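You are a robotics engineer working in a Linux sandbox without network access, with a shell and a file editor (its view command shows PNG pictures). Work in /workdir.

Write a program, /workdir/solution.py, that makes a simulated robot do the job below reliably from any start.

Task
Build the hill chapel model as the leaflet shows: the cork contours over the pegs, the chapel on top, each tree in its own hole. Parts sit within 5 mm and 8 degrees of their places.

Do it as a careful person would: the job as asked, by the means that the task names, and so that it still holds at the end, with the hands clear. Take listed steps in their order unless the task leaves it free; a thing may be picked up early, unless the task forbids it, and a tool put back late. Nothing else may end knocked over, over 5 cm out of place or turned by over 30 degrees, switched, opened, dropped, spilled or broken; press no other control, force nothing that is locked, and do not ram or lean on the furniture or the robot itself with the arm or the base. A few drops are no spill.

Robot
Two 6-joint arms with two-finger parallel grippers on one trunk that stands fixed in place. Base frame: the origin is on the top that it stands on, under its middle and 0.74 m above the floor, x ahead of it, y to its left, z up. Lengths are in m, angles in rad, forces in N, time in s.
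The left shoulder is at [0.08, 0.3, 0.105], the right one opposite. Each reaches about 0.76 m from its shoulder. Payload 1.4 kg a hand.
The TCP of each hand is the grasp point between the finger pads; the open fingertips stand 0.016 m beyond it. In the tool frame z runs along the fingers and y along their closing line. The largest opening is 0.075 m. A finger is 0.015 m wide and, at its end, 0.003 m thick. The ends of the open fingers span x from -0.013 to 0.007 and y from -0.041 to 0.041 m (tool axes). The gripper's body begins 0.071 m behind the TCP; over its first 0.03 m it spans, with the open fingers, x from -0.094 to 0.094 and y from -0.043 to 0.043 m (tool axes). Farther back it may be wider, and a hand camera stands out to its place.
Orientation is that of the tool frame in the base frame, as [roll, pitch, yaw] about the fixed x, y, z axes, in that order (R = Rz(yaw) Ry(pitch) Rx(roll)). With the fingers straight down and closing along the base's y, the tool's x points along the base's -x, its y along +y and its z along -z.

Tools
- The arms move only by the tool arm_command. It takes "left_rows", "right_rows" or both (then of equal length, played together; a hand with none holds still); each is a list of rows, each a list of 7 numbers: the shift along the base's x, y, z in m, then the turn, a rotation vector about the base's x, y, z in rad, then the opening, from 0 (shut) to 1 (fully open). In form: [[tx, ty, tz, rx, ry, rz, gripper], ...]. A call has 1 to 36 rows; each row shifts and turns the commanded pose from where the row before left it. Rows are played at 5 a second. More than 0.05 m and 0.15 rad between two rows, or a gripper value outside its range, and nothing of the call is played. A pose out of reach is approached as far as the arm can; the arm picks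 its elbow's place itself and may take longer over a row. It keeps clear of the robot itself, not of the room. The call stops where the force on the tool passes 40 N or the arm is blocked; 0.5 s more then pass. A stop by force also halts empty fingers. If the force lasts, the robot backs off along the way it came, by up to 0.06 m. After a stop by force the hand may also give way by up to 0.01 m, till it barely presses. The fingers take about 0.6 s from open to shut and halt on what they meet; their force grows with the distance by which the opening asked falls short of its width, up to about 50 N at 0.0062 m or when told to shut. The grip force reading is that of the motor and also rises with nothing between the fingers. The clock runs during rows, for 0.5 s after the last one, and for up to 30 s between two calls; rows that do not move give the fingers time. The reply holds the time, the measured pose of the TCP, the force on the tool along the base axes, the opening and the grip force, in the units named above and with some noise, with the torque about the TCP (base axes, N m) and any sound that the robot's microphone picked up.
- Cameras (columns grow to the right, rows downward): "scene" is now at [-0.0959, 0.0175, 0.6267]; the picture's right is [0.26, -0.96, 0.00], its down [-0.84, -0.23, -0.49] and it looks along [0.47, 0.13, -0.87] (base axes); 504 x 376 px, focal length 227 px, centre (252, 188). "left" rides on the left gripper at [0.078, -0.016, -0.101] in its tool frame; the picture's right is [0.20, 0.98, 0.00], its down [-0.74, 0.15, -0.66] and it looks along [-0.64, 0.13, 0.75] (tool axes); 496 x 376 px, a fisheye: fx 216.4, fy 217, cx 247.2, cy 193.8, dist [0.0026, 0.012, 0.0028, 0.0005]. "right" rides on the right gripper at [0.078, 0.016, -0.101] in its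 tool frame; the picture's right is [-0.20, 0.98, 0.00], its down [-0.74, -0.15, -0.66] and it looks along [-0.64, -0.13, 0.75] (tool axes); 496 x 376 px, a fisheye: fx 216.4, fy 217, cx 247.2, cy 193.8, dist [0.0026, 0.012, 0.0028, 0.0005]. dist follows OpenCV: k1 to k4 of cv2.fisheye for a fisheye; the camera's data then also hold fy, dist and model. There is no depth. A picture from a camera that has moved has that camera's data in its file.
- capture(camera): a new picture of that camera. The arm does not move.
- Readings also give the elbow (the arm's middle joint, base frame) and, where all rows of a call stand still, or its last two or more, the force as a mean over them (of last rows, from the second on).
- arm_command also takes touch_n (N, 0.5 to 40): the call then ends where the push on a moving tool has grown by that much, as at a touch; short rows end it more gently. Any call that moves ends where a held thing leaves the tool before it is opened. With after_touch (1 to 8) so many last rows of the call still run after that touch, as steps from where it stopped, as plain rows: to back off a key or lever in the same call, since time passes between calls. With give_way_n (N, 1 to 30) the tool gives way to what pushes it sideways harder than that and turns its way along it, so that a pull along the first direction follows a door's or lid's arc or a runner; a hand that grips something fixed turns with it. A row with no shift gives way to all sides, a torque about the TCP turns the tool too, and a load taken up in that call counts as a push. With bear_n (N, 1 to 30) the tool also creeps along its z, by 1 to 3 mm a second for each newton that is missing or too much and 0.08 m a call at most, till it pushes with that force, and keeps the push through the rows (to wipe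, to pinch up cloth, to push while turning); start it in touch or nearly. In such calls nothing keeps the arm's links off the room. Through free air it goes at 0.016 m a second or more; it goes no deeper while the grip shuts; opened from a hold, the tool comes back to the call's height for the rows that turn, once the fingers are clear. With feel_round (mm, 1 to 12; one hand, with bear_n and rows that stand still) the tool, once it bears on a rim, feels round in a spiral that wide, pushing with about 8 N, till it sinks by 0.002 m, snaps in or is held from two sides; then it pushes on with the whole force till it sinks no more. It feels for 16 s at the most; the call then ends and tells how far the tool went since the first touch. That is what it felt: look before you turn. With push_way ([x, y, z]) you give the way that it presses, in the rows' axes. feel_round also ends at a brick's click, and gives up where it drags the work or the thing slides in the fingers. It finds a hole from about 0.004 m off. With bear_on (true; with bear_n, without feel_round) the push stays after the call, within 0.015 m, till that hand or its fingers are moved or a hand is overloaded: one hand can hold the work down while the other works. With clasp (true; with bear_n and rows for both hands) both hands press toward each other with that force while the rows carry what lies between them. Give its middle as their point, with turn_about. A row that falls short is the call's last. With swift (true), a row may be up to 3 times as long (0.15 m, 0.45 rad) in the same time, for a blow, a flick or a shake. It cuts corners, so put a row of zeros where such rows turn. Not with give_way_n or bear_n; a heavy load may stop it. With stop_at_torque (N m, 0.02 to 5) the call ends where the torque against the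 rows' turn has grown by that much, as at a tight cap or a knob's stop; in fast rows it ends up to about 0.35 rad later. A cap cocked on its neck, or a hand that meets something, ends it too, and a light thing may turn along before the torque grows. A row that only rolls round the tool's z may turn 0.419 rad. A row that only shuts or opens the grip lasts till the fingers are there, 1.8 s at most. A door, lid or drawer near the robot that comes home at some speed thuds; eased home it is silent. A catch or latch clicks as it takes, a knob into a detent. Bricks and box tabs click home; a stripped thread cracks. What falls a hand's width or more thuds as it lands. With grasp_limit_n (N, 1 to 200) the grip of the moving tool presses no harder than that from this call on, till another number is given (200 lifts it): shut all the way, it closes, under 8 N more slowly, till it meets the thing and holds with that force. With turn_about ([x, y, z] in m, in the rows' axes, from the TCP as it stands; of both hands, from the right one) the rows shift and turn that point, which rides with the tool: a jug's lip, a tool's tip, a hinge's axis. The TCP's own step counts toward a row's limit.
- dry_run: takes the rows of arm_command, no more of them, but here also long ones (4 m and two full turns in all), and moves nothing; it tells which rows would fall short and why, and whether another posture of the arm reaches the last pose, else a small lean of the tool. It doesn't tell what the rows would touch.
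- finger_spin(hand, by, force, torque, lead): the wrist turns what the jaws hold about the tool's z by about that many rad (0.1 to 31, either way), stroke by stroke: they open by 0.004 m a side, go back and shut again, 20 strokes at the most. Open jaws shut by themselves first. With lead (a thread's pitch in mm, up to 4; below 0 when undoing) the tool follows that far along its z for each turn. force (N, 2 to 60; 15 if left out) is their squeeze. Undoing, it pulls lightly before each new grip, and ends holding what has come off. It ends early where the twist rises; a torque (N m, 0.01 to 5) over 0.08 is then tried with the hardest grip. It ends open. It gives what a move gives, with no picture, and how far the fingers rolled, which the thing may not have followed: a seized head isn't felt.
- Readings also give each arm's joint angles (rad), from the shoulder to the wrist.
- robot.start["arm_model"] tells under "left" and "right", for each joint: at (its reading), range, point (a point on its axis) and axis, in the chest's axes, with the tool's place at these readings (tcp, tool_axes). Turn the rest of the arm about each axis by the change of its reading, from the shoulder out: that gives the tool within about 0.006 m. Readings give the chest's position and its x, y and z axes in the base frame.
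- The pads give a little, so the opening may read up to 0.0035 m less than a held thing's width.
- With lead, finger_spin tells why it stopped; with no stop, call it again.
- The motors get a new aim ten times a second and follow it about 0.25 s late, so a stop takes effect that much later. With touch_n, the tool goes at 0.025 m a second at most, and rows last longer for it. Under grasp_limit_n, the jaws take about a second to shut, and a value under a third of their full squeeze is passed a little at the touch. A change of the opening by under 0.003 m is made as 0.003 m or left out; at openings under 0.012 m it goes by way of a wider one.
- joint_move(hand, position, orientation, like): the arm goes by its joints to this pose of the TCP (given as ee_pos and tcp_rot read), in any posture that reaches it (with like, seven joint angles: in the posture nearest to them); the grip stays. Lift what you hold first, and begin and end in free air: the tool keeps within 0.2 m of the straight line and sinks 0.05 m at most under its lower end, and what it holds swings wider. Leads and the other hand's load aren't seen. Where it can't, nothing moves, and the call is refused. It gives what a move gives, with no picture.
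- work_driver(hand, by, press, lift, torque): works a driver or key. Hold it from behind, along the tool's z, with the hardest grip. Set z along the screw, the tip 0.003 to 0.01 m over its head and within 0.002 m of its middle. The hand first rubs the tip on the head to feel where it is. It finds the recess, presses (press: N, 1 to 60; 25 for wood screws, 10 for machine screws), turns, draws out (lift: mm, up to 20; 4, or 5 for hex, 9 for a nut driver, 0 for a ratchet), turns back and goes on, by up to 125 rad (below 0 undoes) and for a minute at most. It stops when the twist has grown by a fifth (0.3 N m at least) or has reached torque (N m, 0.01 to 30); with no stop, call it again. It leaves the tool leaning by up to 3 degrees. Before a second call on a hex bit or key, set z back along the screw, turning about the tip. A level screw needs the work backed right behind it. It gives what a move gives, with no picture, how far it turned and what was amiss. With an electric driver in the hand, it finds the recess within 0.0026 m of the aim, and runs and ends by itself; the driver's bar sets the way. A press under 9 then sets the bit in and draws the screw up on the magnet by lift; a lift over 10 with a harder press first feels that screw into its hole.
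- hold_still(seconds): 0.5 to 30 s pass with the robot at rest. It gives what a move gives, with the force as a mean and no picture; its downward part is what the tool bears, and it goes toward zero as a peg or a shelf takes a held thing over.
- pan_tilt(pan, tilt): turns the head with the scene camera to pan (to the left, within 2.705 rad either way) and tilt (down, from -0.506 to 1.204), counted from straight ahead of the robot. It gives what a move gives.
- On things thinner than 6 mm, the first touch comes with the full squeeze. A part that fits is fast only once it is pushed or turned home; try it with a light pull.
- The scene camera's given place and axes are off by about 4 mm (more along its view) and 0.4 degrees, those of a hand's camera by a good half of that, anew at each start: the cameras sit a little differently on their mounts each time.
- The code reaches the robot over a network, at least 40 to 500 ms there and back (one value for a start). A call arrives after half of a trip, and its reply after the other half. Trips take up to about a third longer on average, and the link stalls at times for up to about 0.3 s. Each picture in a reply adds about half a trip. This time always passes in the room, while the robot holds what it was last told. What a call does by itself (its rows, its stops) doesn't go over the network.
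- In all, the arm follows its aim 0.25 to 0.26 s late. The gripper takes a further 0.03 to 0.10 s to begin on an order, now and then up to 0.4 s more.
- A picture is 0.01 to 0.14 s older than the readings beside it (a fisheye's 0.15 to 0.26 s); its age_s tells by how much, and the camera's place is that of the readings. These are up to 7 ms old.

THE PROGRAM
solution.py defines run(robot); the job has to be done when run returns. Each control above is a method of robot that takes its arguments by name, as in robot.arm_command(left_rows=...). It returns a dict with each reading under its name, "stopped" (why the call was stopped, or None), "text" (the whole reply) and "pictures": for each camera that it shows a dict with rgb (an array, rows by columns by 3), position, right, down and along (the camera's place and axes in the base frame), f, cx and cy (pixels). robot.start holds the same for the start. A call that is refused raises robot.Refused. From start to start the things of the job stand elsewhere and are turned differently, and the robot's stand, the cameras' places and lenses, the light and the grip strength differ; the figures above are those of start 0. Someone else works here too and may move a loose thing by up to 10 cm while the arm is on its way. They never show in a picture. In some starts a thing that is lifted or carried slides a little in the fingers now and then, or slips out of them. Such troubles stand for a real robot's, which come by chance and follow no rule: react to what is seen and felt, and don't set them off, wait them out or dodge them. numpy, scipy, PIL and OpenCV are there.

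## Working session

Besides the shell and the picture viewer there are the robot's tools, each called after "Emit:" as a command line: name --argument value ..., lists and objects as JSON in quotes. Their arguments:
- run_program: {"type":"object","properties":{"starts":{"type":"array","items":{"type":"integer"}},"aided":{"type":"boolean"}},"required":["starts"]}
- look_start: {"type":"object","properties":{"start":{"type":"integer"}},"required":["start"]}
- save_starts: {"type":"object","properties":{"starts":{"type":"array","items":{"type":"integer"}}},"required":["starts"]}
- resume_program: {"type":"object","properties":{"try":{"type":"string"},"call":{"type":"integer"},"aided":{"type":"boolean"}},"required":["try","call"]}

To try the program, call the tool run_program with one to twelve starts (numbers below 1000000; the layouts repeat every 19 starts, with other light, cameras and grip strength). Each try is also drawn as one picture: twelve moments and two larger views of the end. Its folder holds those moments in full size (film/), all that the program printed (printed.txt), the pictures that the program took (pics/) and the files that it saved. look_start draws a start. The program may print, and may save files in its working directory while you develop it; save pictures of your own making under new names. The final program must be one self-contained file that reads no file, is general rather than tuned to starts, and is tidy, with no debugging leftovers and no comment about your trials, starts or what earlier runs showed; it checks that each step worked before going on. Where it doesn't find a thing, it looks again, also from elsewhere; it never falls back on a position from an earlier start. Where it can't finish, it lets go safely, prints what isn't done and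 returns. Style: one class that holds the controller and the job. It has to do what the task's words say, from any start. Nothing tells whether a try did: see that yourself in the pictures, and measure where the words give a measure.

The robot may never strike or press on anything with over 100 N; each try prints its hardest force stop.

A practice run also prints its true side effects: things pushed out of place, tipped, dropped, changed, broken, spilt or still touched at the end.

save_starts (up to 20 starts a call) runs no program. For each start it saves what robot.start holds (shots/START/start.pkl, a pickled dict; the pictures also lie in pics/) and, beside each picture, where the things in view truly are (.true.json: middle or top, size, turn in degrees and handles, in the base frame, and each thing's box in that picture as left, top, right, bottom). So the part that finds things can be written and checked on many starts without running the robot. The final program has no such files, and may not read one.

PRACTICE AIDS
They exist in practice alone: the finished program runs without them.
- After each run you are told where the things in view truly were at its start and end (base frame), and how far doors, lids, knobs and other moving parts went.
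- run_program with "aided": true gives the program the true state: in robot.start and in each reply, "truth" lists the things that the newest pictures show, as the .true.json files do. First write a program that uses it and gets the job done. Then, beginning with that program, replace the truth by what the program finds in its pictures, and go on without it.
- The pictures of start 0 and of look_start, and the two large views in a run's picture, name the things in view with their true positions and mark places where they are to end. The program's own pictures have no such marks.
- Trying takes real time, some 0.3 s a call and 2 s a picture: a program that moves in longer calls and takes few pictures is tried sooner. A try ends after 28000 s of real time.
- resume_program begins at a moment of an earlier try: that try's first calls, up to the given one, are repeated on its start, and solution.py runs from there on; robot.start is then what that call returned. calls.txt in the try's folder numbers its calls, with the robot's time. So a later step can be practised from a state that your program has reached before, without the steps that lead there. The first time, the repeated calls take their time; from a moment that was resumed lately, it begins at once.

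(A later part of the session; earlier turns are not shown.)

```bash
cd /workdir/src; cat a_geom.py b_see.py
```

```text
"""Build the hill chapel model: contours over the pegs, the chapel on top, trees in their holes.

The edges of modelled shapes are matched in every picture, and one Kalman filter turns them into the
poses of all things and the errors of the arms and cameras. Each part is then planned, picked, lined
up by sight, pushed home and checked. Lengths are in m, angles in rad; poses are 4 x 4 matrices.
"""
from itertools import combinations, permutations, product, takewhile
from types import SimpleNamespace as Record

import cv2
import numpy as np
from scipy.spatial import ConvexHull
from scipy.spatial.transform import Rotation

# ---------------------------------------------------------------------------------- rigid motions

X, Y, Z = np.eye(3)
norm = np.linalg.norm


def unit(vectors):
    return vectors / norm(vectors, axis=-1, keepdims=True)


def cheapest(costs, count):
    """The flat indices of the lowest finite costs, count at most."""
    return np.argsort(costs, None)[:min(np.isfinite(costs).sum(), count)]


def pose(rotation=np.eye(3), position=(0, 0, 0)):
    T = np.zeros(np.broadcast_shapes(np.shape(rotation)[:-2], np.shape(position)[:-1]) + (4, 4))
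    T[..., :3, :3], T[..., :3, 3], T[..., 3, 3] = rotation, position, 1
    return T


def shift(x=0.0, y=0.0, z=0.0):
    return pose(position=np.stack(np.broadcast_arrays(x, y, z), -1))


def skew(v):
    return np.cross(np.eye(3), v)


def spin(axis, angle):
    """Turn(s) about a unit axis through the origin."""
    angle, K = np.asarray(angle, float)[..., None, None], skew(axis)
    return pose(np.eye(3) + np.sin(angle) * K + (1 - np.cos(angle)) * (K @ K))


def inverse(T):
    back = np.swapaxes(T[..., :3, :3], -1, -2)
    return pose(back, -(back @ T[..., :3, 3:])[..., 0])


def apply(T, points):
    return points @ np.swapaxes(T[..., :3, :3], -1, -2) + T[..., None, :3, 3]


def nudged(T, step):
    """T shifted by step[:3] and turned about its own origin by the rotation vector step[3:6]."""
    return pose(cv2.Rodrigues(np.asarray(step[3:6], float))[0] @ T[:3, :3], T[:3, 3] + step[:3])


def between(A, B):
    """The step with which nudged takes A to B."""
    return np.r_[B[:3, 3] - A[:3, 3], Rotation.from_matrix(B[:3, :3] @ A[:3, :3].T).as_rotvec()]


def lever(axes, point):
    """Turns a step along the given axes about a point into a twist about the base's origin."""
    return np.block([[axes, skew(point) @ axes], [np.zeros((3, 3)), axes]])


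# ------------------------------------------------------------------------------------------- arms

SIDES = {"left": 1, "right": -1}
JOINTS = [((0, 0, 0), Z), ((0.02, 0, 0.105), Y), ((0, 0, 0.264), Y), ((0.245, 0, 0.06), Y),
          ((0.074, 0, 0), Z), ((0, 0, 0), X)]
FLANGE = spin(Y, np.pi / 2) @ shift(0.044, 0, 0.1663)
LOWEST = np.array([-1.9, -0.35, 0.45, -1.52, -1.52, -2.04])
HIGHEST = np.array([1.9, 2.04, 3.04, 1.52, 1.52, 2.04])
MASSES = [(1, (0, 0, 0.132), 1.47), (2, (0.12, 0, 0.03), 0.98), (3, (0, 0, 0), 0.47),
          (4, (0, 0, 0), 0.4), (6, (-0.04, 0, -0.09), 0.7)]
FINGERS_DOWN = pose(np.diag([-1.0, 1.0, -1.0]))
FULL_OPENING, EASY_ELBOW = 0.075, 0.65


def links(q):
    """Poses of the six links and of the tool in the frame of the arm's foot."""
    T, frames = np.eye(4), []
    for (offset, axis), angle in zip(JOINTS, np.moveaxis(q - [0, 0, np.pi / 2, 0, 0, 0], -1, 0)):
        T = T @ shift(*offset) @ spin(axis, angle)
        frames.append(T)
    return np.stack(frames + [T @ FLANGE], -3)


def joint_angles(T):
    """Joint angles for tool poses in the foot's frame; too far a pose gives too straight an elbow."""
    wrist = T @ inverse(FLANGE)
    x, y, z = np.moveaxis(wrist[..., :3, 3], -1, 0)
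    yaw = np.arctan2(y, x)
    M = spin(Z, -yaw) @ wrist
    pitch = np.arctan2(-M[..., 2, 0], M[..., 0, 0])
    out, up = np.hypot(x, y) - 0.02 - 0.074 * np.cos(pitch), z - 0.105 + 0.074 * np.sin(pitch)
    upper, fore, kink = 0.264, np.hypot(0.245, 0.06), np.arctan2(0.06, 0.245)
    bend = np.arccos(np.clip((out ** 2 + up ** 2 - upper ** 2 - fore ** 2) / (2 * upper * fore), -1, 1))
    shoulder = np.arctan2(out, up) - np.arctan2(fore * np.sin(bend), upper + fore * np.cos(bend))
    elbow = bend + kink
    return np.stack([yaw, shoulder, elbow, pitch - shoulder - elbow + np.pi / 2,
                     np.arcsin(np.clip(M[..., 1, 0], -1, 1)), np.arctan2(-M[..., 1, 2], M[..., 1, 1])], -1)


def leeway(q):
    """How far the joint nearest to its limit is from it."""
    return np.minimum(q - LOWEST, HIGHEST - q).min(-1)


def bent(q, least=LOWEST[2]):
    """Joint angles within their limits. With too straight an elbow, the hand keeps its direction and stays short."""
    return np.clip(q + np.maximum(least - q[..., 2:3], 0) * (0, -0.49, 1, -0.51, 0, 0), LOWEST, HIGHEST)


def joint_twists(frames):
    axes = np.array([T[:3, :3] @ axis for T, (_, axis) in zip(frames, JOINTS)])
    return np.hstack([np.cross(frames[:6, :3, 3], axes), axes]).T


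def gravity_torques(q):
    frames = links(q)
    twists, torques = joint_twists(frames), np.zeros(6)
    for link, centre, mass in MASSES:
        rise = twists[2] + np.cross(twists[3:].T, apply(frames[link], np.array([centre])))[:, 2]
        torques[:link + 1] += 9.81 * mass * rise[:link + 1]
    return torques


def friction_lags(q):
    """How far each joint stays behind its aim; it grows with the load."""
    return np.array([4, 2, 4, 7, 6, 5.5]) / 1000 + 0.0013 * abs(gravity_torques(q))


# ----------------------------------------------------------------------------------------- shapes

# Colours of upward faces beside the table's: ln(red / green), ln(blue / green), ln(green).
COLOURS = {"table": (0, 0, 0), "felt": (-0.01, -0.36, 0), "wood": (0.37, -0.62, 0.15),
           "cork": (0.39, -0.55, 0.25), "white": (0.14, -0.19, 0.65), "stone": (0.13, -0.17, 0.5),
           "slate": (0.1, -0.1, -0.15), "copper": (-0.28, -0.23, 0.2), "spruce": (-0.18, -0.42, -0.35),
           "birch": (0.33, -1.05, 0.25), "bark": (0.3, -0.4, -0.4), "dark": (0.1, -0.12, -0.45),
           "grey": (0.1, -0.12, -0.1), "paper": (0.14, -0.17, 0.85), "floor": (0.14, -0.18, -0.1),
           "glass": (0.15, -0.2, -1)}


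def oblong(width, depth, z, x=0.0, y=0.0):
    return np.array([(-1, -1, 0), (1, -1, 0), (1, 1, 0), (-1, 1, 0)]) * (width / 2, depth / 2, 0) + (x, y, z)


def circle(radius, z, x=0.0, y=0.0, corners=16):
    angles = np.linspace(0, 2 * np.pi, corners, endpoint=False)
    return np.c_[x + radius * np.cos(angles), y + radius * np.sin(angles), np.full(corners, z)]


def along(starts, ends, counts):
    """So many evenly spread points on each segment, and the segment of each."""
    segment = np.repeat(np.arange(len(starts)), counts)
    share = (np.arange(len(segment)) - np.repeat(np.cumsum(counts) - counts, counts) + 0.5) / counts[segment]
    return starts[segment] + (ends - starts)[segment] * share[:, None], segment


def loft(rings, colour="dark", holes=(), smooth=False):
    """A convex piece that is spanned by rings of corners, less its holes."""
    rings = np.array(rings, float)
    corners = rings.reshape(-1, 3)
    planes = ConvexHull(corners).equations
    planes = planes[np.unique(planes.round(5), axis=0, return_index=True)[1]]
    starts, ends = [corners], [np.roll(rings, -1, 1).reshape(-1, 3)]
    if rings.shape[1] == 4:
        starts.append(rings[:-1].reshape(-1, 3))
        ends.append(rings[1:].reshape(-1, 3))
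    middle = (corners.min(0) + corners.max(0)) / 2
    return Record(rings=rings, planes=planes, walls=planes[abs(planes[:, 2]) < 0.9], colour=colour,
                  holes=holes, smooth=smooth, starts=np.vstack(starts), ends=np.vstack(ends),
                  middle=middle, radius=norm(corners - middle, axis=1).max())


def box(xs, ys, zs, colour="dark"):
    return loft([oblong(np.ptp(xs), np.ptp(ys), z, np.mean(xs), np.mean(ys)) for z in zs], colour)


def moved(piece, T):
    return loft(apply(T, piece.rings), piece.colour, [moved(hole, T) for hole in piece.holes], piece.smooth)


def peg(width, depth, bottom, top, x=0.0, taper=0.0028):
    return loft([oblong(width, depth, bottom, x), oblong(width, depth, top - taper, x),
                 oblong(width - 0.0032, depth - 0.0032, top, x)], "wood")


def bore(x, y, bottom, top):
    return loft([circle(0.0028, z, x, y, 10) for z in (bottom, top)])


def shape(*pieces, slack=0.00025):
    """A rigid set of pieces. slack: how far its true edges may lie from these; None: don't match them."""
    corners = np.vstack([piece.rings.reshape(-1, 3) for piece in pieces])
    middle = (corners.min(0) + corners.max(0)) / 2
    radius = norm(corners - middle, axis=1).max()
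    edged = [part for piece in pieces for part in (piece, *piece.holes)]
    starts, ends = np.vstack([p.starts for p in edged]), np.vstack([p.ends for p in edged])
    counts = norm(ends - starts, axis=1) // np.clip(radius / 12, 0.004, 0.012)
    dots = np.vstack([corners, along(starts, ends, counts.astype(int))[0]])
    return Record(pieces=pieces, corners=corners, dots=dots, middle=middle, radius=radius, slack=slack)


LAYER, BOARD_TOP, PEG_TOP = 0.01, 0.03, 0.092
SQUARE_PEG, WIDE_PEG, WINDOW = -0.0225, 0.0255, (0.027, 0.032)
TREE_HOLES = {"largest": [("spruce", 0.139, -0.0248), ("birch", 0.0486, -0.0857)],
              "large": [("spruce", 0.1124, 0.0126), ("spruce", 0.0881, -0.0502), ("birch", -0.0183, -0.0614)]}
RACK_ROW = {"spruce 1": -0.094, "birch 1": -0.047, "spruce 2": 0.0, "spruce 3": 0.047, "birch 2": 0.094}
# Each outline is an ellipse (middle, size) whose radius is scaled by a Fourier series (in 1/1000).
OUTLINES = {
    "largest": ((0.04, -0.02), (0.221, 0.148),
                (1011.6, -21.4, 26.5, -4.2, 1.5, 26, 37.2, -8.8, 0.9, 20.8, -10.1, 0, 1.8)),
    "large": ((0.033, -0.013), (0.193, 0.124),
              (1023.1, -36, 16.9, -2.1, 2.2, 19.3, 29.8, -22.7, -1.2, 18.3, -8.4, -1.2, 1.3)),
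    "medium": ((0.023, -0.007), (0.165, 0.1),
               (1033.5, -17.7, 0.9, -2.2, 0.7, 14.7, 22.9, -35.4, -0.9, 14.3, -6.2, -0.4, 0.4)),
    "small": ((0.016, -0.003), (0.14, 0.078),
              (1053, -6.6, 0.6, -0.6, 0.1, 10.2, 15.5, -47, 0.1, 10.2, -4.5, 0.3, 0.3)),
    "smallest": ((0.013, 0.0), (0.12, 0.054),
                 (1053.4, -25.4, 0.7, 1.3, 0.3, 2.8, 7.8, -56.4, -0.4, 8.7, -2.8, -0.2, 0.4))}
WINDOWED = list(OUTLINES)[:-1]


def contour_shape(name):
    middle, size, series = OUTLINES[name]
    angles = np.linspace(0, 2 * np.pi, 48, endpoint=False)
    waves = [np.ones(48)] + [wave(k * angles) for k in range(1, 7) for wave in (np.cos, np.sin)]
    outline = middle + np.c_[np.cos(angles), np.sin(angles)] * size * (np.dot(series, waves) / 2000)[:, None]
    cuts = [(0.0108, 0.0108, SQUARE_PEG), (0.0168, 0.0108, WIDE_PEG)] + [(*WINDOW, 0)] * (name in WINDOWED)
    holes = [loft([oblong(width, depth, z, x) for z in (0, LAYER)]) for width, depth, x in cuts]
    holes += [bore(x, y, 0, LAYER) for _, x, y in TREE_HOLES.get(name, [])]
    return shape(loft([np.c_[outline, np.full(48, z)] for z in (0, LAYER)], "cork", holes))


def tree_shape(kind, *tiers):
    """Each tier of the crown is given by the heights and radii of its rings, in mm."""
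    trunk = [circle(radius, z, corners=8) for z, radius in ((0, 0.0013), (0.0015, 0.0025), (0.025, 0.0027))]
    return shape(*[loft([circle(radius / 990, z / 1000) for z, radius in tier], kind, smooth=True) for tier in tiers],
                 loft(trunk, "bark", smooth=True))


def finger_shape(side):
    """Sections in mm: z, x of the back, x of the front, thickness."""
    sections = [(16, -4, 6, 2.9), (8, -11.8, 6.7, 3.9), (-2, -19.9, 6.6, 5.7), (-12, -26.3, 6.7, 7.4),
                (-24, -37, 6.8, 12.2), (-36, -52, 6.7, 17.4), (-47, -94, 7, 22), (-60, -94, 7, 26)]
    rings = np.array([[(back, 0, z), (front, 0, z), (front, side * thick, z), (back, side * thick * 0.8, z)]
                      for z, back, front, thick in sections]) / 1000
    return shape(loft(rings[:4]), loft(rings[3:6]), loft(rings[5:]), slack=0.0008)


def hand_shape(side):
    sides = (-0.016 * side - 0.017, -0.016 * side + 0.017)
    camera = [[(x, y, z) for x, z in ((0.091, -0.091), (0.105, -0.108), (0.08, -0.131), (0.066, -0.113))] for y in sides]
    return shape(box((-0.094, 0.008), (-0.044, 0.044), (-0.1, -0.06)), box((-0.08, -0.008), (-0.036, 0.036), (-0.2, -0.1)),
                 loft(camera), box((-0.01, 0.08), sides, (-0.145, -0.118)), slack=None)


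SHAPES = {name: contour_shape(name) for name in OUTLINES}
SHAPES.update(
    baseboard=shape(loft([oblong(0.25, 0.176, z, 0.0378, -0.0182) for z in (0, BOARD_TOP)], "felt"),
                    peg(0.01, 0.01, BOARD_TOP, PEG_TOP, SQUARE_PEG), peg(0.016, 0.01, BOARD_TOP, PEG_TOP, WIDE_PEG)),
    nave=shape(loft([oblong(0.064, 0.032, z) for z in (0, 0.026)], "stone"),
               loft([oblong(0.065, 0.034, 0.026), oblong(0.065, 0.0001, 0.044)], "slate"),
               *[loft([oblong(0.006, 0.0326, z, x) for z in (0.008, 0.021)], "glass")
                 for x in (-0.022, -0.0073, 0.0073, 0.022)]),
    tower=shape(loft([oblong(0.0282, 0.0282, z) for z in (0, 0.058)], "white"), peg(0.01, 0.01, 0.058, 0.066, taper=0.0015),
                *[loft([oblong(*size, z) for z in (0.04, 0.052)], "glass") for size in ((0.006, 0.0286), (0.0286, 0.006))]),
    spire=shape(loft([oblong(0.0282, 0.0282, 0), oblong(0.0282, 0.0282, 0.0109), oblong(0.0017, 0.0017, 0.05)], "copper")),
    spruce=tree_shape("spruce", [(24.1, 9.9), (33.1, 9.9), (41.1, 6.9)], [(41.1, 8), (51.2, 4.2)], [(51.2, 5.3), (64, 0.8)]),
    birch=tree_shape("birch", [(24.2, 5.9), (29.2, 11), (40.2, 11), (47.2, 8), (50, 3.5)]),
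    rack=shape(loft([oblong(0.2208, 0.026, z) for z in (0, 0.02)], "grey",
                    [bore(x, 0, 0.004, 0.02) for x in RACK_ROW.values()])),
    leaflet=shape(loft([oblong(0.424, 0.19, 0, 0, -0.003), oblong(0.424, 0.002, 0.265, 0, 0.052)], "paper"), slack=0.004))
FINGERS = {side: finger_shape(side) for side in (1, -1)}
HANDS = {side: hand_shape(side) for side in (1, -1)}
LINK_SHAPES = [shape(box((-0.042, 0.058), (-0.045, 0.045), (0, 0.14)), slack=None),
               shape(box((-0.035, 0.035), (-0.04, 0.04), (0, 0.2)),
                     box((-0.042, 0.042), (-0.052, 0.052), (0.17, 0.31)), slack=None),
               shape(box((0, 0.28), (-0.036, 0.036), (0.02, 0.095)), slack=None),
               shape(box((0, 0.105), (-0.036, 0.036), (-0.04, 0.07)), slack=None)]
STAND = shape(loft([circle(0.05, 0), circle(0.05, 0.02)]), loft([oblong(0.068, 0.068, 0), oblong(0.06, 0.06, 0.5, -0.11)]),
              *[box((0.02, 0.1), (y - 0.105, y + 0.105), (0, 0.004)) for y in (-0.3, 0.3)], slack=None)


def distance(body, points):
    """A lower bound of how far points in a shape's frame lie outside it."""
    nearest = np.full(points.shape[:-1], np.inf)
    for piece in body.pieces:
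        outside = (points @ piece.planes[:, :3].T + piece.planes[:, 3]).max(-1)
        for hole in piece.holes:
            outside = np.maximum(outside, -(points @ hole.walls[:, :3].T + hole.walls[:, 3]).max(-1))
< truncated lines 302-446 >
...  across = (motion @ (ends - starts)[segment, :, None])[:, ::-1, 0] * (-1, 1)
    across /= norm(across, axis=1, keepdims=True) + 1e-12
    beside = pixels + np.array([-2, -0.6, 0.6, 2])[:, None, None] * across
    colours = predict(pic, solids, rays(pic, beside.reshape(-1, 2)))[1].reshape(4, -1, 3) @ CONTRAST.T
    before, step, after = np.diff(colours, axis=0)
    strength, owner = norm(step, axis=1), np.array(owners, int)[segment]
    clean = (strength > 7) & (norm(before, axis=1) + norm(after, axis=1) < 0.6 * strength)
    slope = (across[:, None] @ motion)[:, 0]
    slack = np.array([solid.shape.slack for solid in targets])[owner]
    edges = dict(pixel=pixels, across=across, step=step, strength=strength, owner=owner,
                 shading=SHADING * colours[..., 0].max(0), twist=np.c_[slope, np.cross(points, slope)],
                 noise=np.hypot(0.35, slack * pic.focal[0] / ranges))
    return Record(**{key: values[clean] for key, values in edges.items()})


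def seen_edges(pic, edges, reach):
    """How many pixels across from each expected edge point a like edge lies, and how clear it is."""
    if not len(reach):
        return np.zeros(0), np.zeros(0)
    offsets, row = np.arange(-reach.max() - 1.5, reach.max() + 1.6, 0.5), np.arange(len(reach))
    lines = edges.pixel[:, None] + offsets[:, None] * edges.across[:, None]
    sideways = edges.across[:, None, ::-1] * (1, -1)
    light = np.maximum(sum(lookup(pic.light, lines + k * sideways) for k in (-1, 0, 1)) / 3, 1e-4)
    profile = 255 * light ** (1 / GAMMA) @ CONTRAST.T
    steps, offsets = profile[:, 4:] - profile[:, :-4], offsets[2:-2]
    step, strength, shading = edges.step[:, None], edges.strength[:, None], edges.shading[:, None, None]
    shaded = step + np.clip(steps - step, -shading, shading) * X
    likeness = np.maximum((steps * step).sum(2) / strength,
                          (steps * shaded).sum(2) / np.maximum(norm(shaded, axis=2), 0.5 * strength))
    quality = np.maximum(likeness, 0) ** 2 / (norm(steps, axis=2) + 1e-6)
    away = offsets[1:-1] / reach[:, None]
    peaks = (likeness[:, 1:-1] >= likeness[:, :-2]) & (likeness[:, 1:-1] > likeness[:, 2:]) & (abs(away) <= 1)
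    votes = peaks * np.minimum(quality[:, 1:-1], 0.8 * strength) * np.exp(-0.5 * away ** 2)
    best = votes.argmax(1) + 1
    quality = quality[row, best] * (votes.max(1) > 0)
    # Blur is symmetric in linear light, so the edge's place is refined there.
    steps = light[:, 4:] - light[:, :-4]
    rise = (steps @ (steps[row, best] / light[row, best + 2])[:, :, None])[..., 0]
    for _ in range(2):
        uphill = 1 * (rise[row, best + 1] > rise[row, best]) - (rise[row, best - 1] > rise[row, best])
        best = np.clip(best + uphill, 1, len(offsets) - 2)
    a, b, c = rise[row, best - 1], rise[row, best], rise[row, best + 1]
    found = offsets[best] + np.clip(0.25 * (a - c) / np.minimum(a - 2 * b + c, -1e-9), -0.5, 0.5)
    return found, np.minimum(quality / 12, 1) * (quality > np.maximum(2.5, 0.15 * edges.strength))


def robust_step(rows, errors, clarity, noise, reach, prior, start):
    """A Kalman step that ignores outliers; rows and errors were taken at the offset start.

    Gives the pull (prior @ pull is the new offset), the information and the errors that remain."""
    errors, step = errors + rows @ start, start
    for share in np.geomspace(0.5, 0.12, 6):
        outlier = (errors - rows @ step) / np.maximum(1.5 * noise, share * reach)
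        weights = clarity / ((1 + outlier ** 2) * np.maximum(noise, reach / 6)) ** 2
        information = rows.T @ (rows * weights[:, None])
        pull = np.linalg.solve(np.eye(len(prior)) + information @ prior, rows.T @ (weights * errors))
        step = prior @ pull
    return pull, information, errors - rows @ step


def agreement(edges, errors, clarity, count):
    """For each of count owners, how many of its edge points were found and how many were expected."""
    weight = np.minimum(edges.strength / 20, 1)
    found = (clarity > 0) & (abs(errors) < np.minimum(2 * edges.noise, 3))
    return np.bincount(edges.owner, weight * found, count), np.bincount(edges.owner, weight, count)


def fit_alone(body, T, sigmas, pics):
    """Fit one shape to pictures with known cameras: its pose and its edge points found and expected."""
    start, prior = T, np.diag(np.square(sigmas))
    for span in (2.0, 1.2, 0.7, 0.35, 0):
        parts = []
        for pic in pics:
            edges = expected_edges(pic, [Record(shape=body, T=T)], pic.blockers)
            rows = edges.twist @ lever(np.eye(3), T[:3, 3])
            reach = np.clip(span * norm(rows * sigmas, axis=1), 2, 24)
            edges.noise += 0.2
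            parts.append((rows, *seen_edges(pic, edges, reach), edges.noise, reach, edges.strength, edges.owner))
        rows, errors, clarity, noise, reach, strength, owner = map(np.concatenate, zip(*parts))
        pull, _, errors = robust_step(rows, errors, clarity, noise, reach, prior, between(start, T))
        T = nudged(start, prior @ pull)
    found, expected = agreement(Record(strength=strength, noise=noise, owner=owner), errors, clarity, 1)
    return T, found[0], expected[0]


# ---------------------------------------------------------------------------------- finding things

CELL = 0.004
GRID = np.stack(np.meshgrid(np.arange(0, 1.0, CELL), np.arange(-0.7, 0.9, CELL), indexing="ij"), -1)


def tones_of(rgb):
    red, green, blue = np.moveaxis(np.log(rgb + 2), -1, 0)
    return np.stack([red - green, blue - green, green], -1)


def lines_of(tones):
    return norm([cv2.Sobel(np.float32(tones), -1, *order) for order in ((0, 1), (1, 0))], axis=(0, 3))


def prepare_search(pic, known):
    """Note, at half size, the depths and colours that the known solids give, how the picture's colours
    differ from the table's, and the lines in it that nothing known explains."""
    pixels = np.stack(np.meshgrid(*map(np.arange, pic.rgb.shape[1::-1])), -1)[::2, ::2]
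    directions, tones = rays(pic, pixels), tones_of(cv2.GaussianBlur(pic.rgb, (0, 0), 0.7))
    depth, colours = predict(pic, known, directions.reshape(-1, 3))
    depth, colours = depth.reshape(pixels.shape[:2]), colours.reshape(directions.shape)
    near = np.isinf(depth) & in_frame(pic, pixels) & (norm(ground(pic.T[:3, 3], directions) - (0.35, 0.1, 0), axis=-1) < 0.5)
    bare = tones[::2, ::2][near if near.sum() > 200 else in_frame(pic, pixels)]
    blueness = bare[:, 1] - bare[:, 0]
    pic.tones = tones[::2, ::2] - np.median(bare[blueness >= np.percentile(blueness, 60)], 0)
    pic.backdrop = tones_of(colours) - tones_of(PAINT["table"])
    pic.depth = cv2.erode(np.float32(np.minimum(depth, 9)), np.ones((3, 3)))
    pic.lines = np.minimum(lines_of(pic.tones), 1) * (cv2.dilate(lines_of(pic.backdrop), np.ones((3, 3))) < 0.3)


def sampled(pics, images, points):
    """The mean of the pictures' half-size images at a 2D array of points; nearer views count more."""
    total, weights = 0, 1e-6
    for pic, image in zip(pics, images):
        pixels, ranges = project(pic, points), norm(points - pic.T[:3, 3], axis=-1)
        weight = (in_frame(pic, pixels) & (ranges < lookup(pic.depth, pixels / 2, cv2.INTER_NEAREST) + 0.003)) / ranges ** 2
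        total, weights = total + weight.T * lookup(image, pixels / 2, cv2.INTER_LINEAR).T, weights + weight.T
    return np.float32(total / weights).swapaxes(-1, -2)


def colour_maps(pics, colour, points):
    """How far the pictures show a colour at points, and how far what lies behind them."""
    def odds(tones, mean):
        return np.exp(-0.5 * (((tones - mean) / (abs(mean) * (0.2, 0.2, 0) + (0.045, 0.045, 0.4))) ** 2).sum(-1))

    wanted = np.subtract(COLOURS[colour], (0, 0, 0.15))
    pairs = [np.dstack([odds(pic.tones, wanted), odds(pic.tones, pic.backdrop)]) for pic in pics]
    return sampled(pics, [pair / (pair.sum(2, keepdims=True) + 0.03) for pair in pairs], points)


def level(grid, z):
    return np.dstack([grid, np.broadcast_to(z, grid.shape[:2])])


def hull_of(cells):
    """The mask of the grid's cells inside the hull of a list of cells."""
    return cv2.fillConvexPoly(np.zeros(GRID.shape[:2], np.uint8), cv2.convexHull(np.int32(cells[:, ::-1])), 1) > 0


def grown(mask, margin):
    """A mask of the grid's cells widened by a margin, or narrowed by one below zero."""
    kernel = np.ones((2 * round(abs(margin) / CELL) + 1,) * 2)
    return (cv2.dilate if margin > 0 else cv2.erode)(np.uint8(mask), kernel) > 0


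def table_cells(pics):
    """The cells of the grid that lie on the table, and those of them that are seen to be bare."""
    bare = grown(colour_maps(pics, "floor", level(GRID, 0))[1] > 0.6, -0.008)
    _, patches, sizes, _ = cv2.connectedComponentsWithStats(np.uint8(bare))
    bare &= sizes[patches, cv2.CC_STAT_AREA] > 0.03 * bare.sum()
    return grown(hull_of(np.argwhere(bare)) if bare.any() else ~bare, 0.008), grown(bare, 0.008)


def cells_at(points):
    """The index of the grid's cells under points."""
    cells = np.clip(np.round((points[..., :2] - GRID[0, 0]) / CELL).astype(int), 0, np.array(GRID.shape[:2]) - 1)
    return cells[..., 0], cells[..., 1]


def by_colour(body):
    """A shape's pieces in groups of one colour, without the small ones."""
    return {colour: Record(pieces=[piece for piece in body.pieces if piece.colour == colour])
            for colour in sorted({piece.colour for piece in body.pieces} - {"wood", "bark", "glass"})}


def upright_poses(body, turns, pics, allowed, count):
    """The upright poses on allowed cells of the table whose level sections match the colours best."""
    crop = tuple(slice(max(cells.min() - int(body.radius / CELL), 0), cells.max() + int(body.radius / CELL))
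                 for cells in np.nonzero(allowed))
    grid, allowed = GRID[crop], allowed[crop]
    height, size = body.corners[:, 2].max(), int((norm(body.corners[:, :2], axis=1).max() + 0.016) / CELL)
    cells = np.stack(np.meshgrid(*[np.arange(-size, size + 1) * CELL] * 2, indexing="ij"), -1)
    shares = (0.9,) if height < 0.015 else (0.02, 0.08) if height > 0.2 else (0.15, 0.28, 0.45, 0.6)
    sections = []
    for z in height * np.array(shares):
        for colour, part in by_colour(body).items():
            outside = distance(part, level(cells, z))
            inside, ring = outside < 0.0005, (outside > 0.002) & (outside < 0.012)
            if inside.sum() > 6:
                kernel = (inside / inside.sum() - ring / ring.sum()).astype(np.float32)
                sections.append((np.subtract(*colour_maps(pics, colour, level(grid, z))), kernel))
    peaks = []
    for yaw in turns:
        warp = cv2.getRotationMatrix2D((size, size), np.degrees(yaw), 1)
        score = sum(cv2.filter2D(colours, -1, cv2.warpAffine(kernel, warp, kernel.shape), borderType=cv2.BORDER_CONSTANT)
                    for colours, kernel in sections) / len(sections)
        for cell in np.argwhere(allowed & (score > 0.2) & (score == cv2.dilate(score, np.ones((9, 9))))):
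            peaks.append((score[tuple(cell)], *grid[tuple(cell)], yaw))
    chosen = []
    for _, x, y, yaw in sorted(peaks, reverse=True):
        rivals = [other for u, v, other in chosen if np.hypot(x - u, y - v) < 0.6 * body.radius]
        if len(chosen) < count and len(rivals) < 3 and all(np.cos(yaw - other) < 0.93 for other in rivals):
            chosen.append((x, y, yaw))
    return [shift(x, y) @ spin(Z, yaw) for x, y, yaw in chosen]


def relief_of(solids):
    """The height of the solids over each cell of the grid."""
    eye = np.array([0.4, 0.1, 20])
    directions = unit(level(GRID, 0.03) - eye).reshape(-1, 3)
    return np.maximum(eye[2] + directions[:, 2] * cast(solids, eye, directions)[0], 0).reshape(GRID.shape[:2])


def dropped(poses, middle, points, relief):
    """The poses lowered onto a relief and tilted so that the middle comes to lie as low as points allow."""
    slopes = np.array(list(product(np.float32(np.linspace(-0.8, 0.8, 17)), repeat=2)))
    points, middles = apply(poses, points), apply(poses, middle[None])
    lifts, levers = np.float32(relief[cells_at(points)] - points[..., 2]), np.float32(points - middles)[..., :2]
    lifts = np.array([(lifts - levers @ slope).max(1) for slope in slopes])
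    best = (lifts + 0.002 * norm(slopes, axis=1)[:, None]).argmin(0)
    tilts = Rotation.from_rotvec(np.c_[np.arctan(slopes[best, ::-1]) * (1, -1), 0 * best]).as_matrix()
    return pose(tilts, middles[:, 0] + lifts[best, np.arange(len(best)), None] * Z) @ pose(position=-middles[:, 0]) @ poses


def insides(body):
    """Up to a hundred points that fill a shape."""
    cloud = np.random.default_rng(0).uniform(body.corners.min(0), body.corners.max(0), (500, 3))
    return cloud[distance(body, cloud) < 0][:100]


def novelty(body, poses, pics):
    """For each pose, how much better the shape explains the colours where it is than what is known without it."""
    cloud = insides(body)
    return sum(np.subtract(*colour_maps(pics, colour, apply(poses, cloud[distance(part, cloud) < 0]))).sum(1)
               for colour, part in by_colour(body).items()) / len(cloud)


def fallen_poses(body, rests, pics, relief, allowed, count):
    """The poses, resting on a relief over allowed cells, that match the colours and, for cork, the lines best."""
    def lines(points):
        return sampled(pics, [pic.lines for pic in pics], points) * ("cork" in by_colour(body))

    random, cloud, surface = np.random.default_rng(0), insides(body), level(GRID, relief + 0.008)
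    stain = sum(np.subtract(*colour_maps(pics, colour, surface)).clip(0) for colour in by_colour(body))
    stain += lines(surface) * (relief > BOARD_TOP + LAYER / 2)
    stain = cv2.GaussianBlur(stain, (0, 0), 0.3 * body.radius / CELL) * allowed
    tops = (stain > 0.3 * stain.max()) & (stain == cv2.dilate(stain, np.ones((15, 15))))
    peaks = cheapest(np.where(tops, -stain, np.inf), 3)
    if not len(peaks):
        return []
    places = GRID.reshape(-1, 2)[random.choice(peaks, 6000)] + random.normal(0, 0.3 * body.radius, (6000, 2))
    turns, rests = random.uniform(0, 2 * np.pi, 6000), rests[random.integers(len(rests), size=6000)]
    for spread in (0.2, 0.12, 0.06):
        poses = dropped(shift(*places.T) @ spin(Z, turns) @ rests, body.middle, np.vstack([body.dots[::2], cloud]), relief)
        outlined = lines(apply(poses, body.dots[::2])).mean(1) - lines(apply(poses, cloud)).mean(1)
        scores = novelty(body, poses, pics) + 2 * outlined
        marks, chosen = apply(poses, cloud[:8]), []
        for _ in range(count):
            chosen.append(scores.argmax())
            scores[norm(marks - marks[chosen[-1]], axis=2).mean(1) < 0.2 * body.radius] = -np.inf
        parents = np.repeat(chosen, 100)
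        jitter = random.normal(0, spread, (len(parents), 3)) * (0.5 * body.radius, 0.5 * body.radius, 1)
        places, turns, rests = places[parents] + jitter[:, :2], turns[parents] + jitter[:, 2], rests[parents]
    return list(poses[chosen])
```

```bash
cd /workdir/src; sed -n 295,315p a_geom.py; sed -n 1,135p b_see.py
```

```text
def distance(body, points):
    """A lower bound of how far points in a shape's frame lie outside it."""
    nearest = np.full(points.shape[:-1], np.inf)
    for piece in body.pieces:
        outside = (points @ piece.planes[:, :3].T + piece.planes[:, 3]).max(-1)
        for hole in piece.holes:
            outside = np.maximum(outside, -(points @ hole.walls[:, :3].T + hole.walls[:, 3]).max(-1))
        nearest = np.minimum(nearest, outside)
    return nearest


def gap(a, poses_a, b, poses_b, enough):
    """The gap between two shapes for each pair of their poses, up to enough."""
    relative = inverse(poses_b) @ poses_a
    gaps = np.full(len(relative), enough)
    near = np.flatnonzero(distance(b, apply(relative, a.middle[None])[:, 0]) < a.radius + enough)
    for one, other, T in ((a, b, relative[near]), (b, a, inverse(relative[near]))) if len(near) else ():
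        dots = apply(T, one.dots)
        close = ((dots > other.corners.min(0) - enough) & (dots < other.corners.max(0) + enough)).all(-1)
        np.minimum.at(gaps, near[np.nonzero(close)[0]], distance(other, dots[close]))
    return gaps


# --------------------------------------------------------------------------------------- pictures

GAMMA, SHADING = 1.8, 0.35
CONTRAST = np.array([[0.2, 0.2, 0.2], [0.7, -0.7, 0], [0.4, 0.4, -0.8]])
PAINT = {name: 100 * np.exp(green + np.array([red - 0.11, 0, blue + 0.08])) for name, (red, blue, green) in COLOURS.items()}


def given_pose(data):
    axes = np.array([data["right"], data["down"], data["along"]]).T
    return pose(Rotation.from_matrix(axes).as_matrix(), data["position"])


def picture(data, table=None):
    """A picture with its lens. T is the camera's pose, blockers are the solids in front of it, and
    table marks the cells of the grid that lie on the table."""
    rgb = np.asarray(data["rgb"], np.float32)
    return Record(rgb=rgb, light=cv2.GaussianBlur((rgb / 255) ** GAMMA, (0, 0), 0.5), T=given_pose(data),
                  focal=np.array([data["f"], data.get("fy", data["f"])]), centre=np.array([data["cx"], data["cy"]]),
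                  fisheye=np.array(data["dist"]) if data.get("model") == "fisheye" else None,
                  blockers=[], table=table)


def bulge(pic, angle):
    return np.polyval(np.r_[pic.fisheye[::-1], 1], angle ** 2)


def project(pic, points):
    P = (points - pic.T[:3, 3]) @ pic.T[:3, :3]
    if pic.fisheye is None:
        return P[..., :2] / np.maximum(P[..., 2:], 1e-3) * pic.focal + pic.centre
    radius = np.hypot(P[..., 0], P[..., 1]) + 1e-12
    angle = np.arctan2(radius, P[..., 2])
    return P[..., :2] * (angle * bulge(pic, angle) / radius)[..., None] * pic.focal + pic.centre


def rays(pic, pixels):
    flat = (pixels - pic.centre) / pic.focal
    radius = norm(flat, axis=-1, keepdims=True) + 1e-12
    angle = np.arctan(radius) if pic.fisheye is None else radius
    for _ in range(0 if pic.fisheye is None else 5):
        angle = radius / bulge(pic, angle)
    return np.concatenate([flat * np.sin(angle) / radius, np.cos(angle)], -1) @ pic.T[:3, :3].T


def ground(eye, directions):
    """Where rays meet the table's plane."""
    return eye + directions * (eye[2] / np.maximum(-directions[..., 2:], 1e-3))


def in_frame(pic, pixels):
    inside = ((pixels > 3) & (pixels < np.array(pic.rgb.shape[1::-1]) - 4)).all(-1)
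    return inside if pic.fisheye is None else inside & (norm(pixels - pic.centre, axis=-1) < 236)


def lookup(image, pixels, how=cv2.INTER_CUBIC):
    return cv2.remap(image, pixels.astype(np.float32), None, how, borderMode=cv2.BORDER_REPLICATE)


def crossing(piece, origin, directions):
    """Where rays enter and leave a convex piece, and through which planes."""
    slopes = directions @ piece.planes[:, :3].T
    slopes[abs(slopes) < 1e-9] = 1e-9
    hits = -(piece.planes[:, :3] @ origin + piece.planes[:, 3]) / slopes
    enter, leave = np.where(slopes < 0, hits, -np.inf), np.where(slopes > 0, hits, np.inf)
    return enter.max(1), leave.min(1), enter.argmax(1), leave.argmin(1)


def cast(solids, eye, directions):
    """Depth and colour of the first solid that each ray meets (infinite and the table's for none)."""
    depth, colour = np.full(len(directions), np.inf), np.tile(PAINT["table"], (len(directions), 1))
    for solid in solids:
        axes = solid.T[:3, :3]
        origin, local = (eye - solid.T[:3, 3]) @ axes, directions @ axes
        for piece in solid.shape.pieces:
            toward = piece.middle - origin
            ahead = local @ toward
            near = np.flatnonzero((toward @ toward - ahead ** 2 < piece.radius ** 2) & (ahead > -piece.radius))
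            if not len(near):
                continue
            enter, leave, face, _ = crossing(piece, origin, local[near])
            shade = 0.62 + 0.38 * np.maximum(piece.planes[face, :3] @ axes[2], 0)
            for hole in piece.holes:
                hit = np.flatnonzero(enter < leave)
                into, out_of = crossing(hole, origin, local[near[hit]])[:2]
                through = (into <= enter[hit] + 1e-5) & (enter[hit] < out_of)
                enter[hit[through]], shade[hit[through]] = out_of[through], 0.4
            first = (enter < leave) & (enter > 0.012) & (enter < depth[near])
            depth[near[first]] = enter[first]
            colour[near[first]] = PAINT[piece.colour] * shade[first, None]
    return depth, colour


def predict(pic, solids, directions):
    """Like cast, for a picture's rays, with the floor beyond the table's edge."""
    depth, colours = cast(solids, pic.T[:3, 3], directions)
    if pic.table is not None:
        colours[np.isinf(depth) & ~pic.table[cells_at(ground(pic.T[:3, 3], directions))]] = PAINT["floor"]
    return depth, colours


def outline_segments(piece, eye):
    """The edges of a piece; of a round one, its silhouette as seen from eye."""
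    if not piece.smooth:
        return piece.starts, piece.ends
    corners, ahead = piece.rings.reshape(-1, 3), piece.middle - eye
    flat = (corners - eye) / ((corners - eye) @ ahead)[:, None] @ np.linalg.svd(ahead[None])[2][1:].T
    rim = corners[cv2.convexHull(flat.astype(np.float32), returnPoints=False).ravel()]
    return rim, np.roll(rim, -1, 0)


def expected_edges(pic, targets, blockers):
    """Points on the edges that the targets should show, with the change of colour across each."""
    eye, solids, starts, ends, owners = pic.T[:3, 3], targets + blockers, [], [], []
    for number, solid in enumerate(targets):
        local_eye = apply(inverse(solid.T), eye[None])[0]
        for part in [part for piece in solid.shape.pieces for part in (piece, *piece.holes)]:
            a, b = outline_segments(part, local_eye)
            starts.append(apply(solid.T, a))
            ends.append(apply(solid.T, b))
            owners += [number] * len(a)
    starts, ends = np.vstack(starts), np.vstack(ends)
    lengths = norm(project(pic, starts) - project(pic, ends), axis=1)
    points, segment = along(starts, ends, np.clip(lengths // 3 + (lengths > 1), 0, 60).astype(int))
    pixels, ranges = project(pic, points), norm(points - eye, axis=1)
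    keep = np.flatnonzero(in_frame(pic, pixels))
    keep = keep[cast(solids, eye, (points - eye)[keep] / ranges[keep, None])[0] > ranges[keep] - 0.0012]
    points, segment, pixels, ranges = points[keep], segment[keep], pixels[keep], ranges[keep]
    motion = np.stack([project(pic, points + 1e-6 * axis) - pixels for axis in (X, Y, Z)], -1) * 1e6
    across = (motion @ (ends - starts)[segment, :, None])[:, ::-1, 0] * (-1, 1)
    across /= norm(across, axis=1, keepdims=True) + 1e-12
    beside = pixels + np.array([-2, -0.6, 0.6, 2])[:, None, None] * across
    colours = predict(pic, solids, rays(pic, beside.reshape(-1, 2)))[1].reshape(4, -1, 3) @ CONTRAST.T
    before, step, after = np.diff(colours, axis=0)
```

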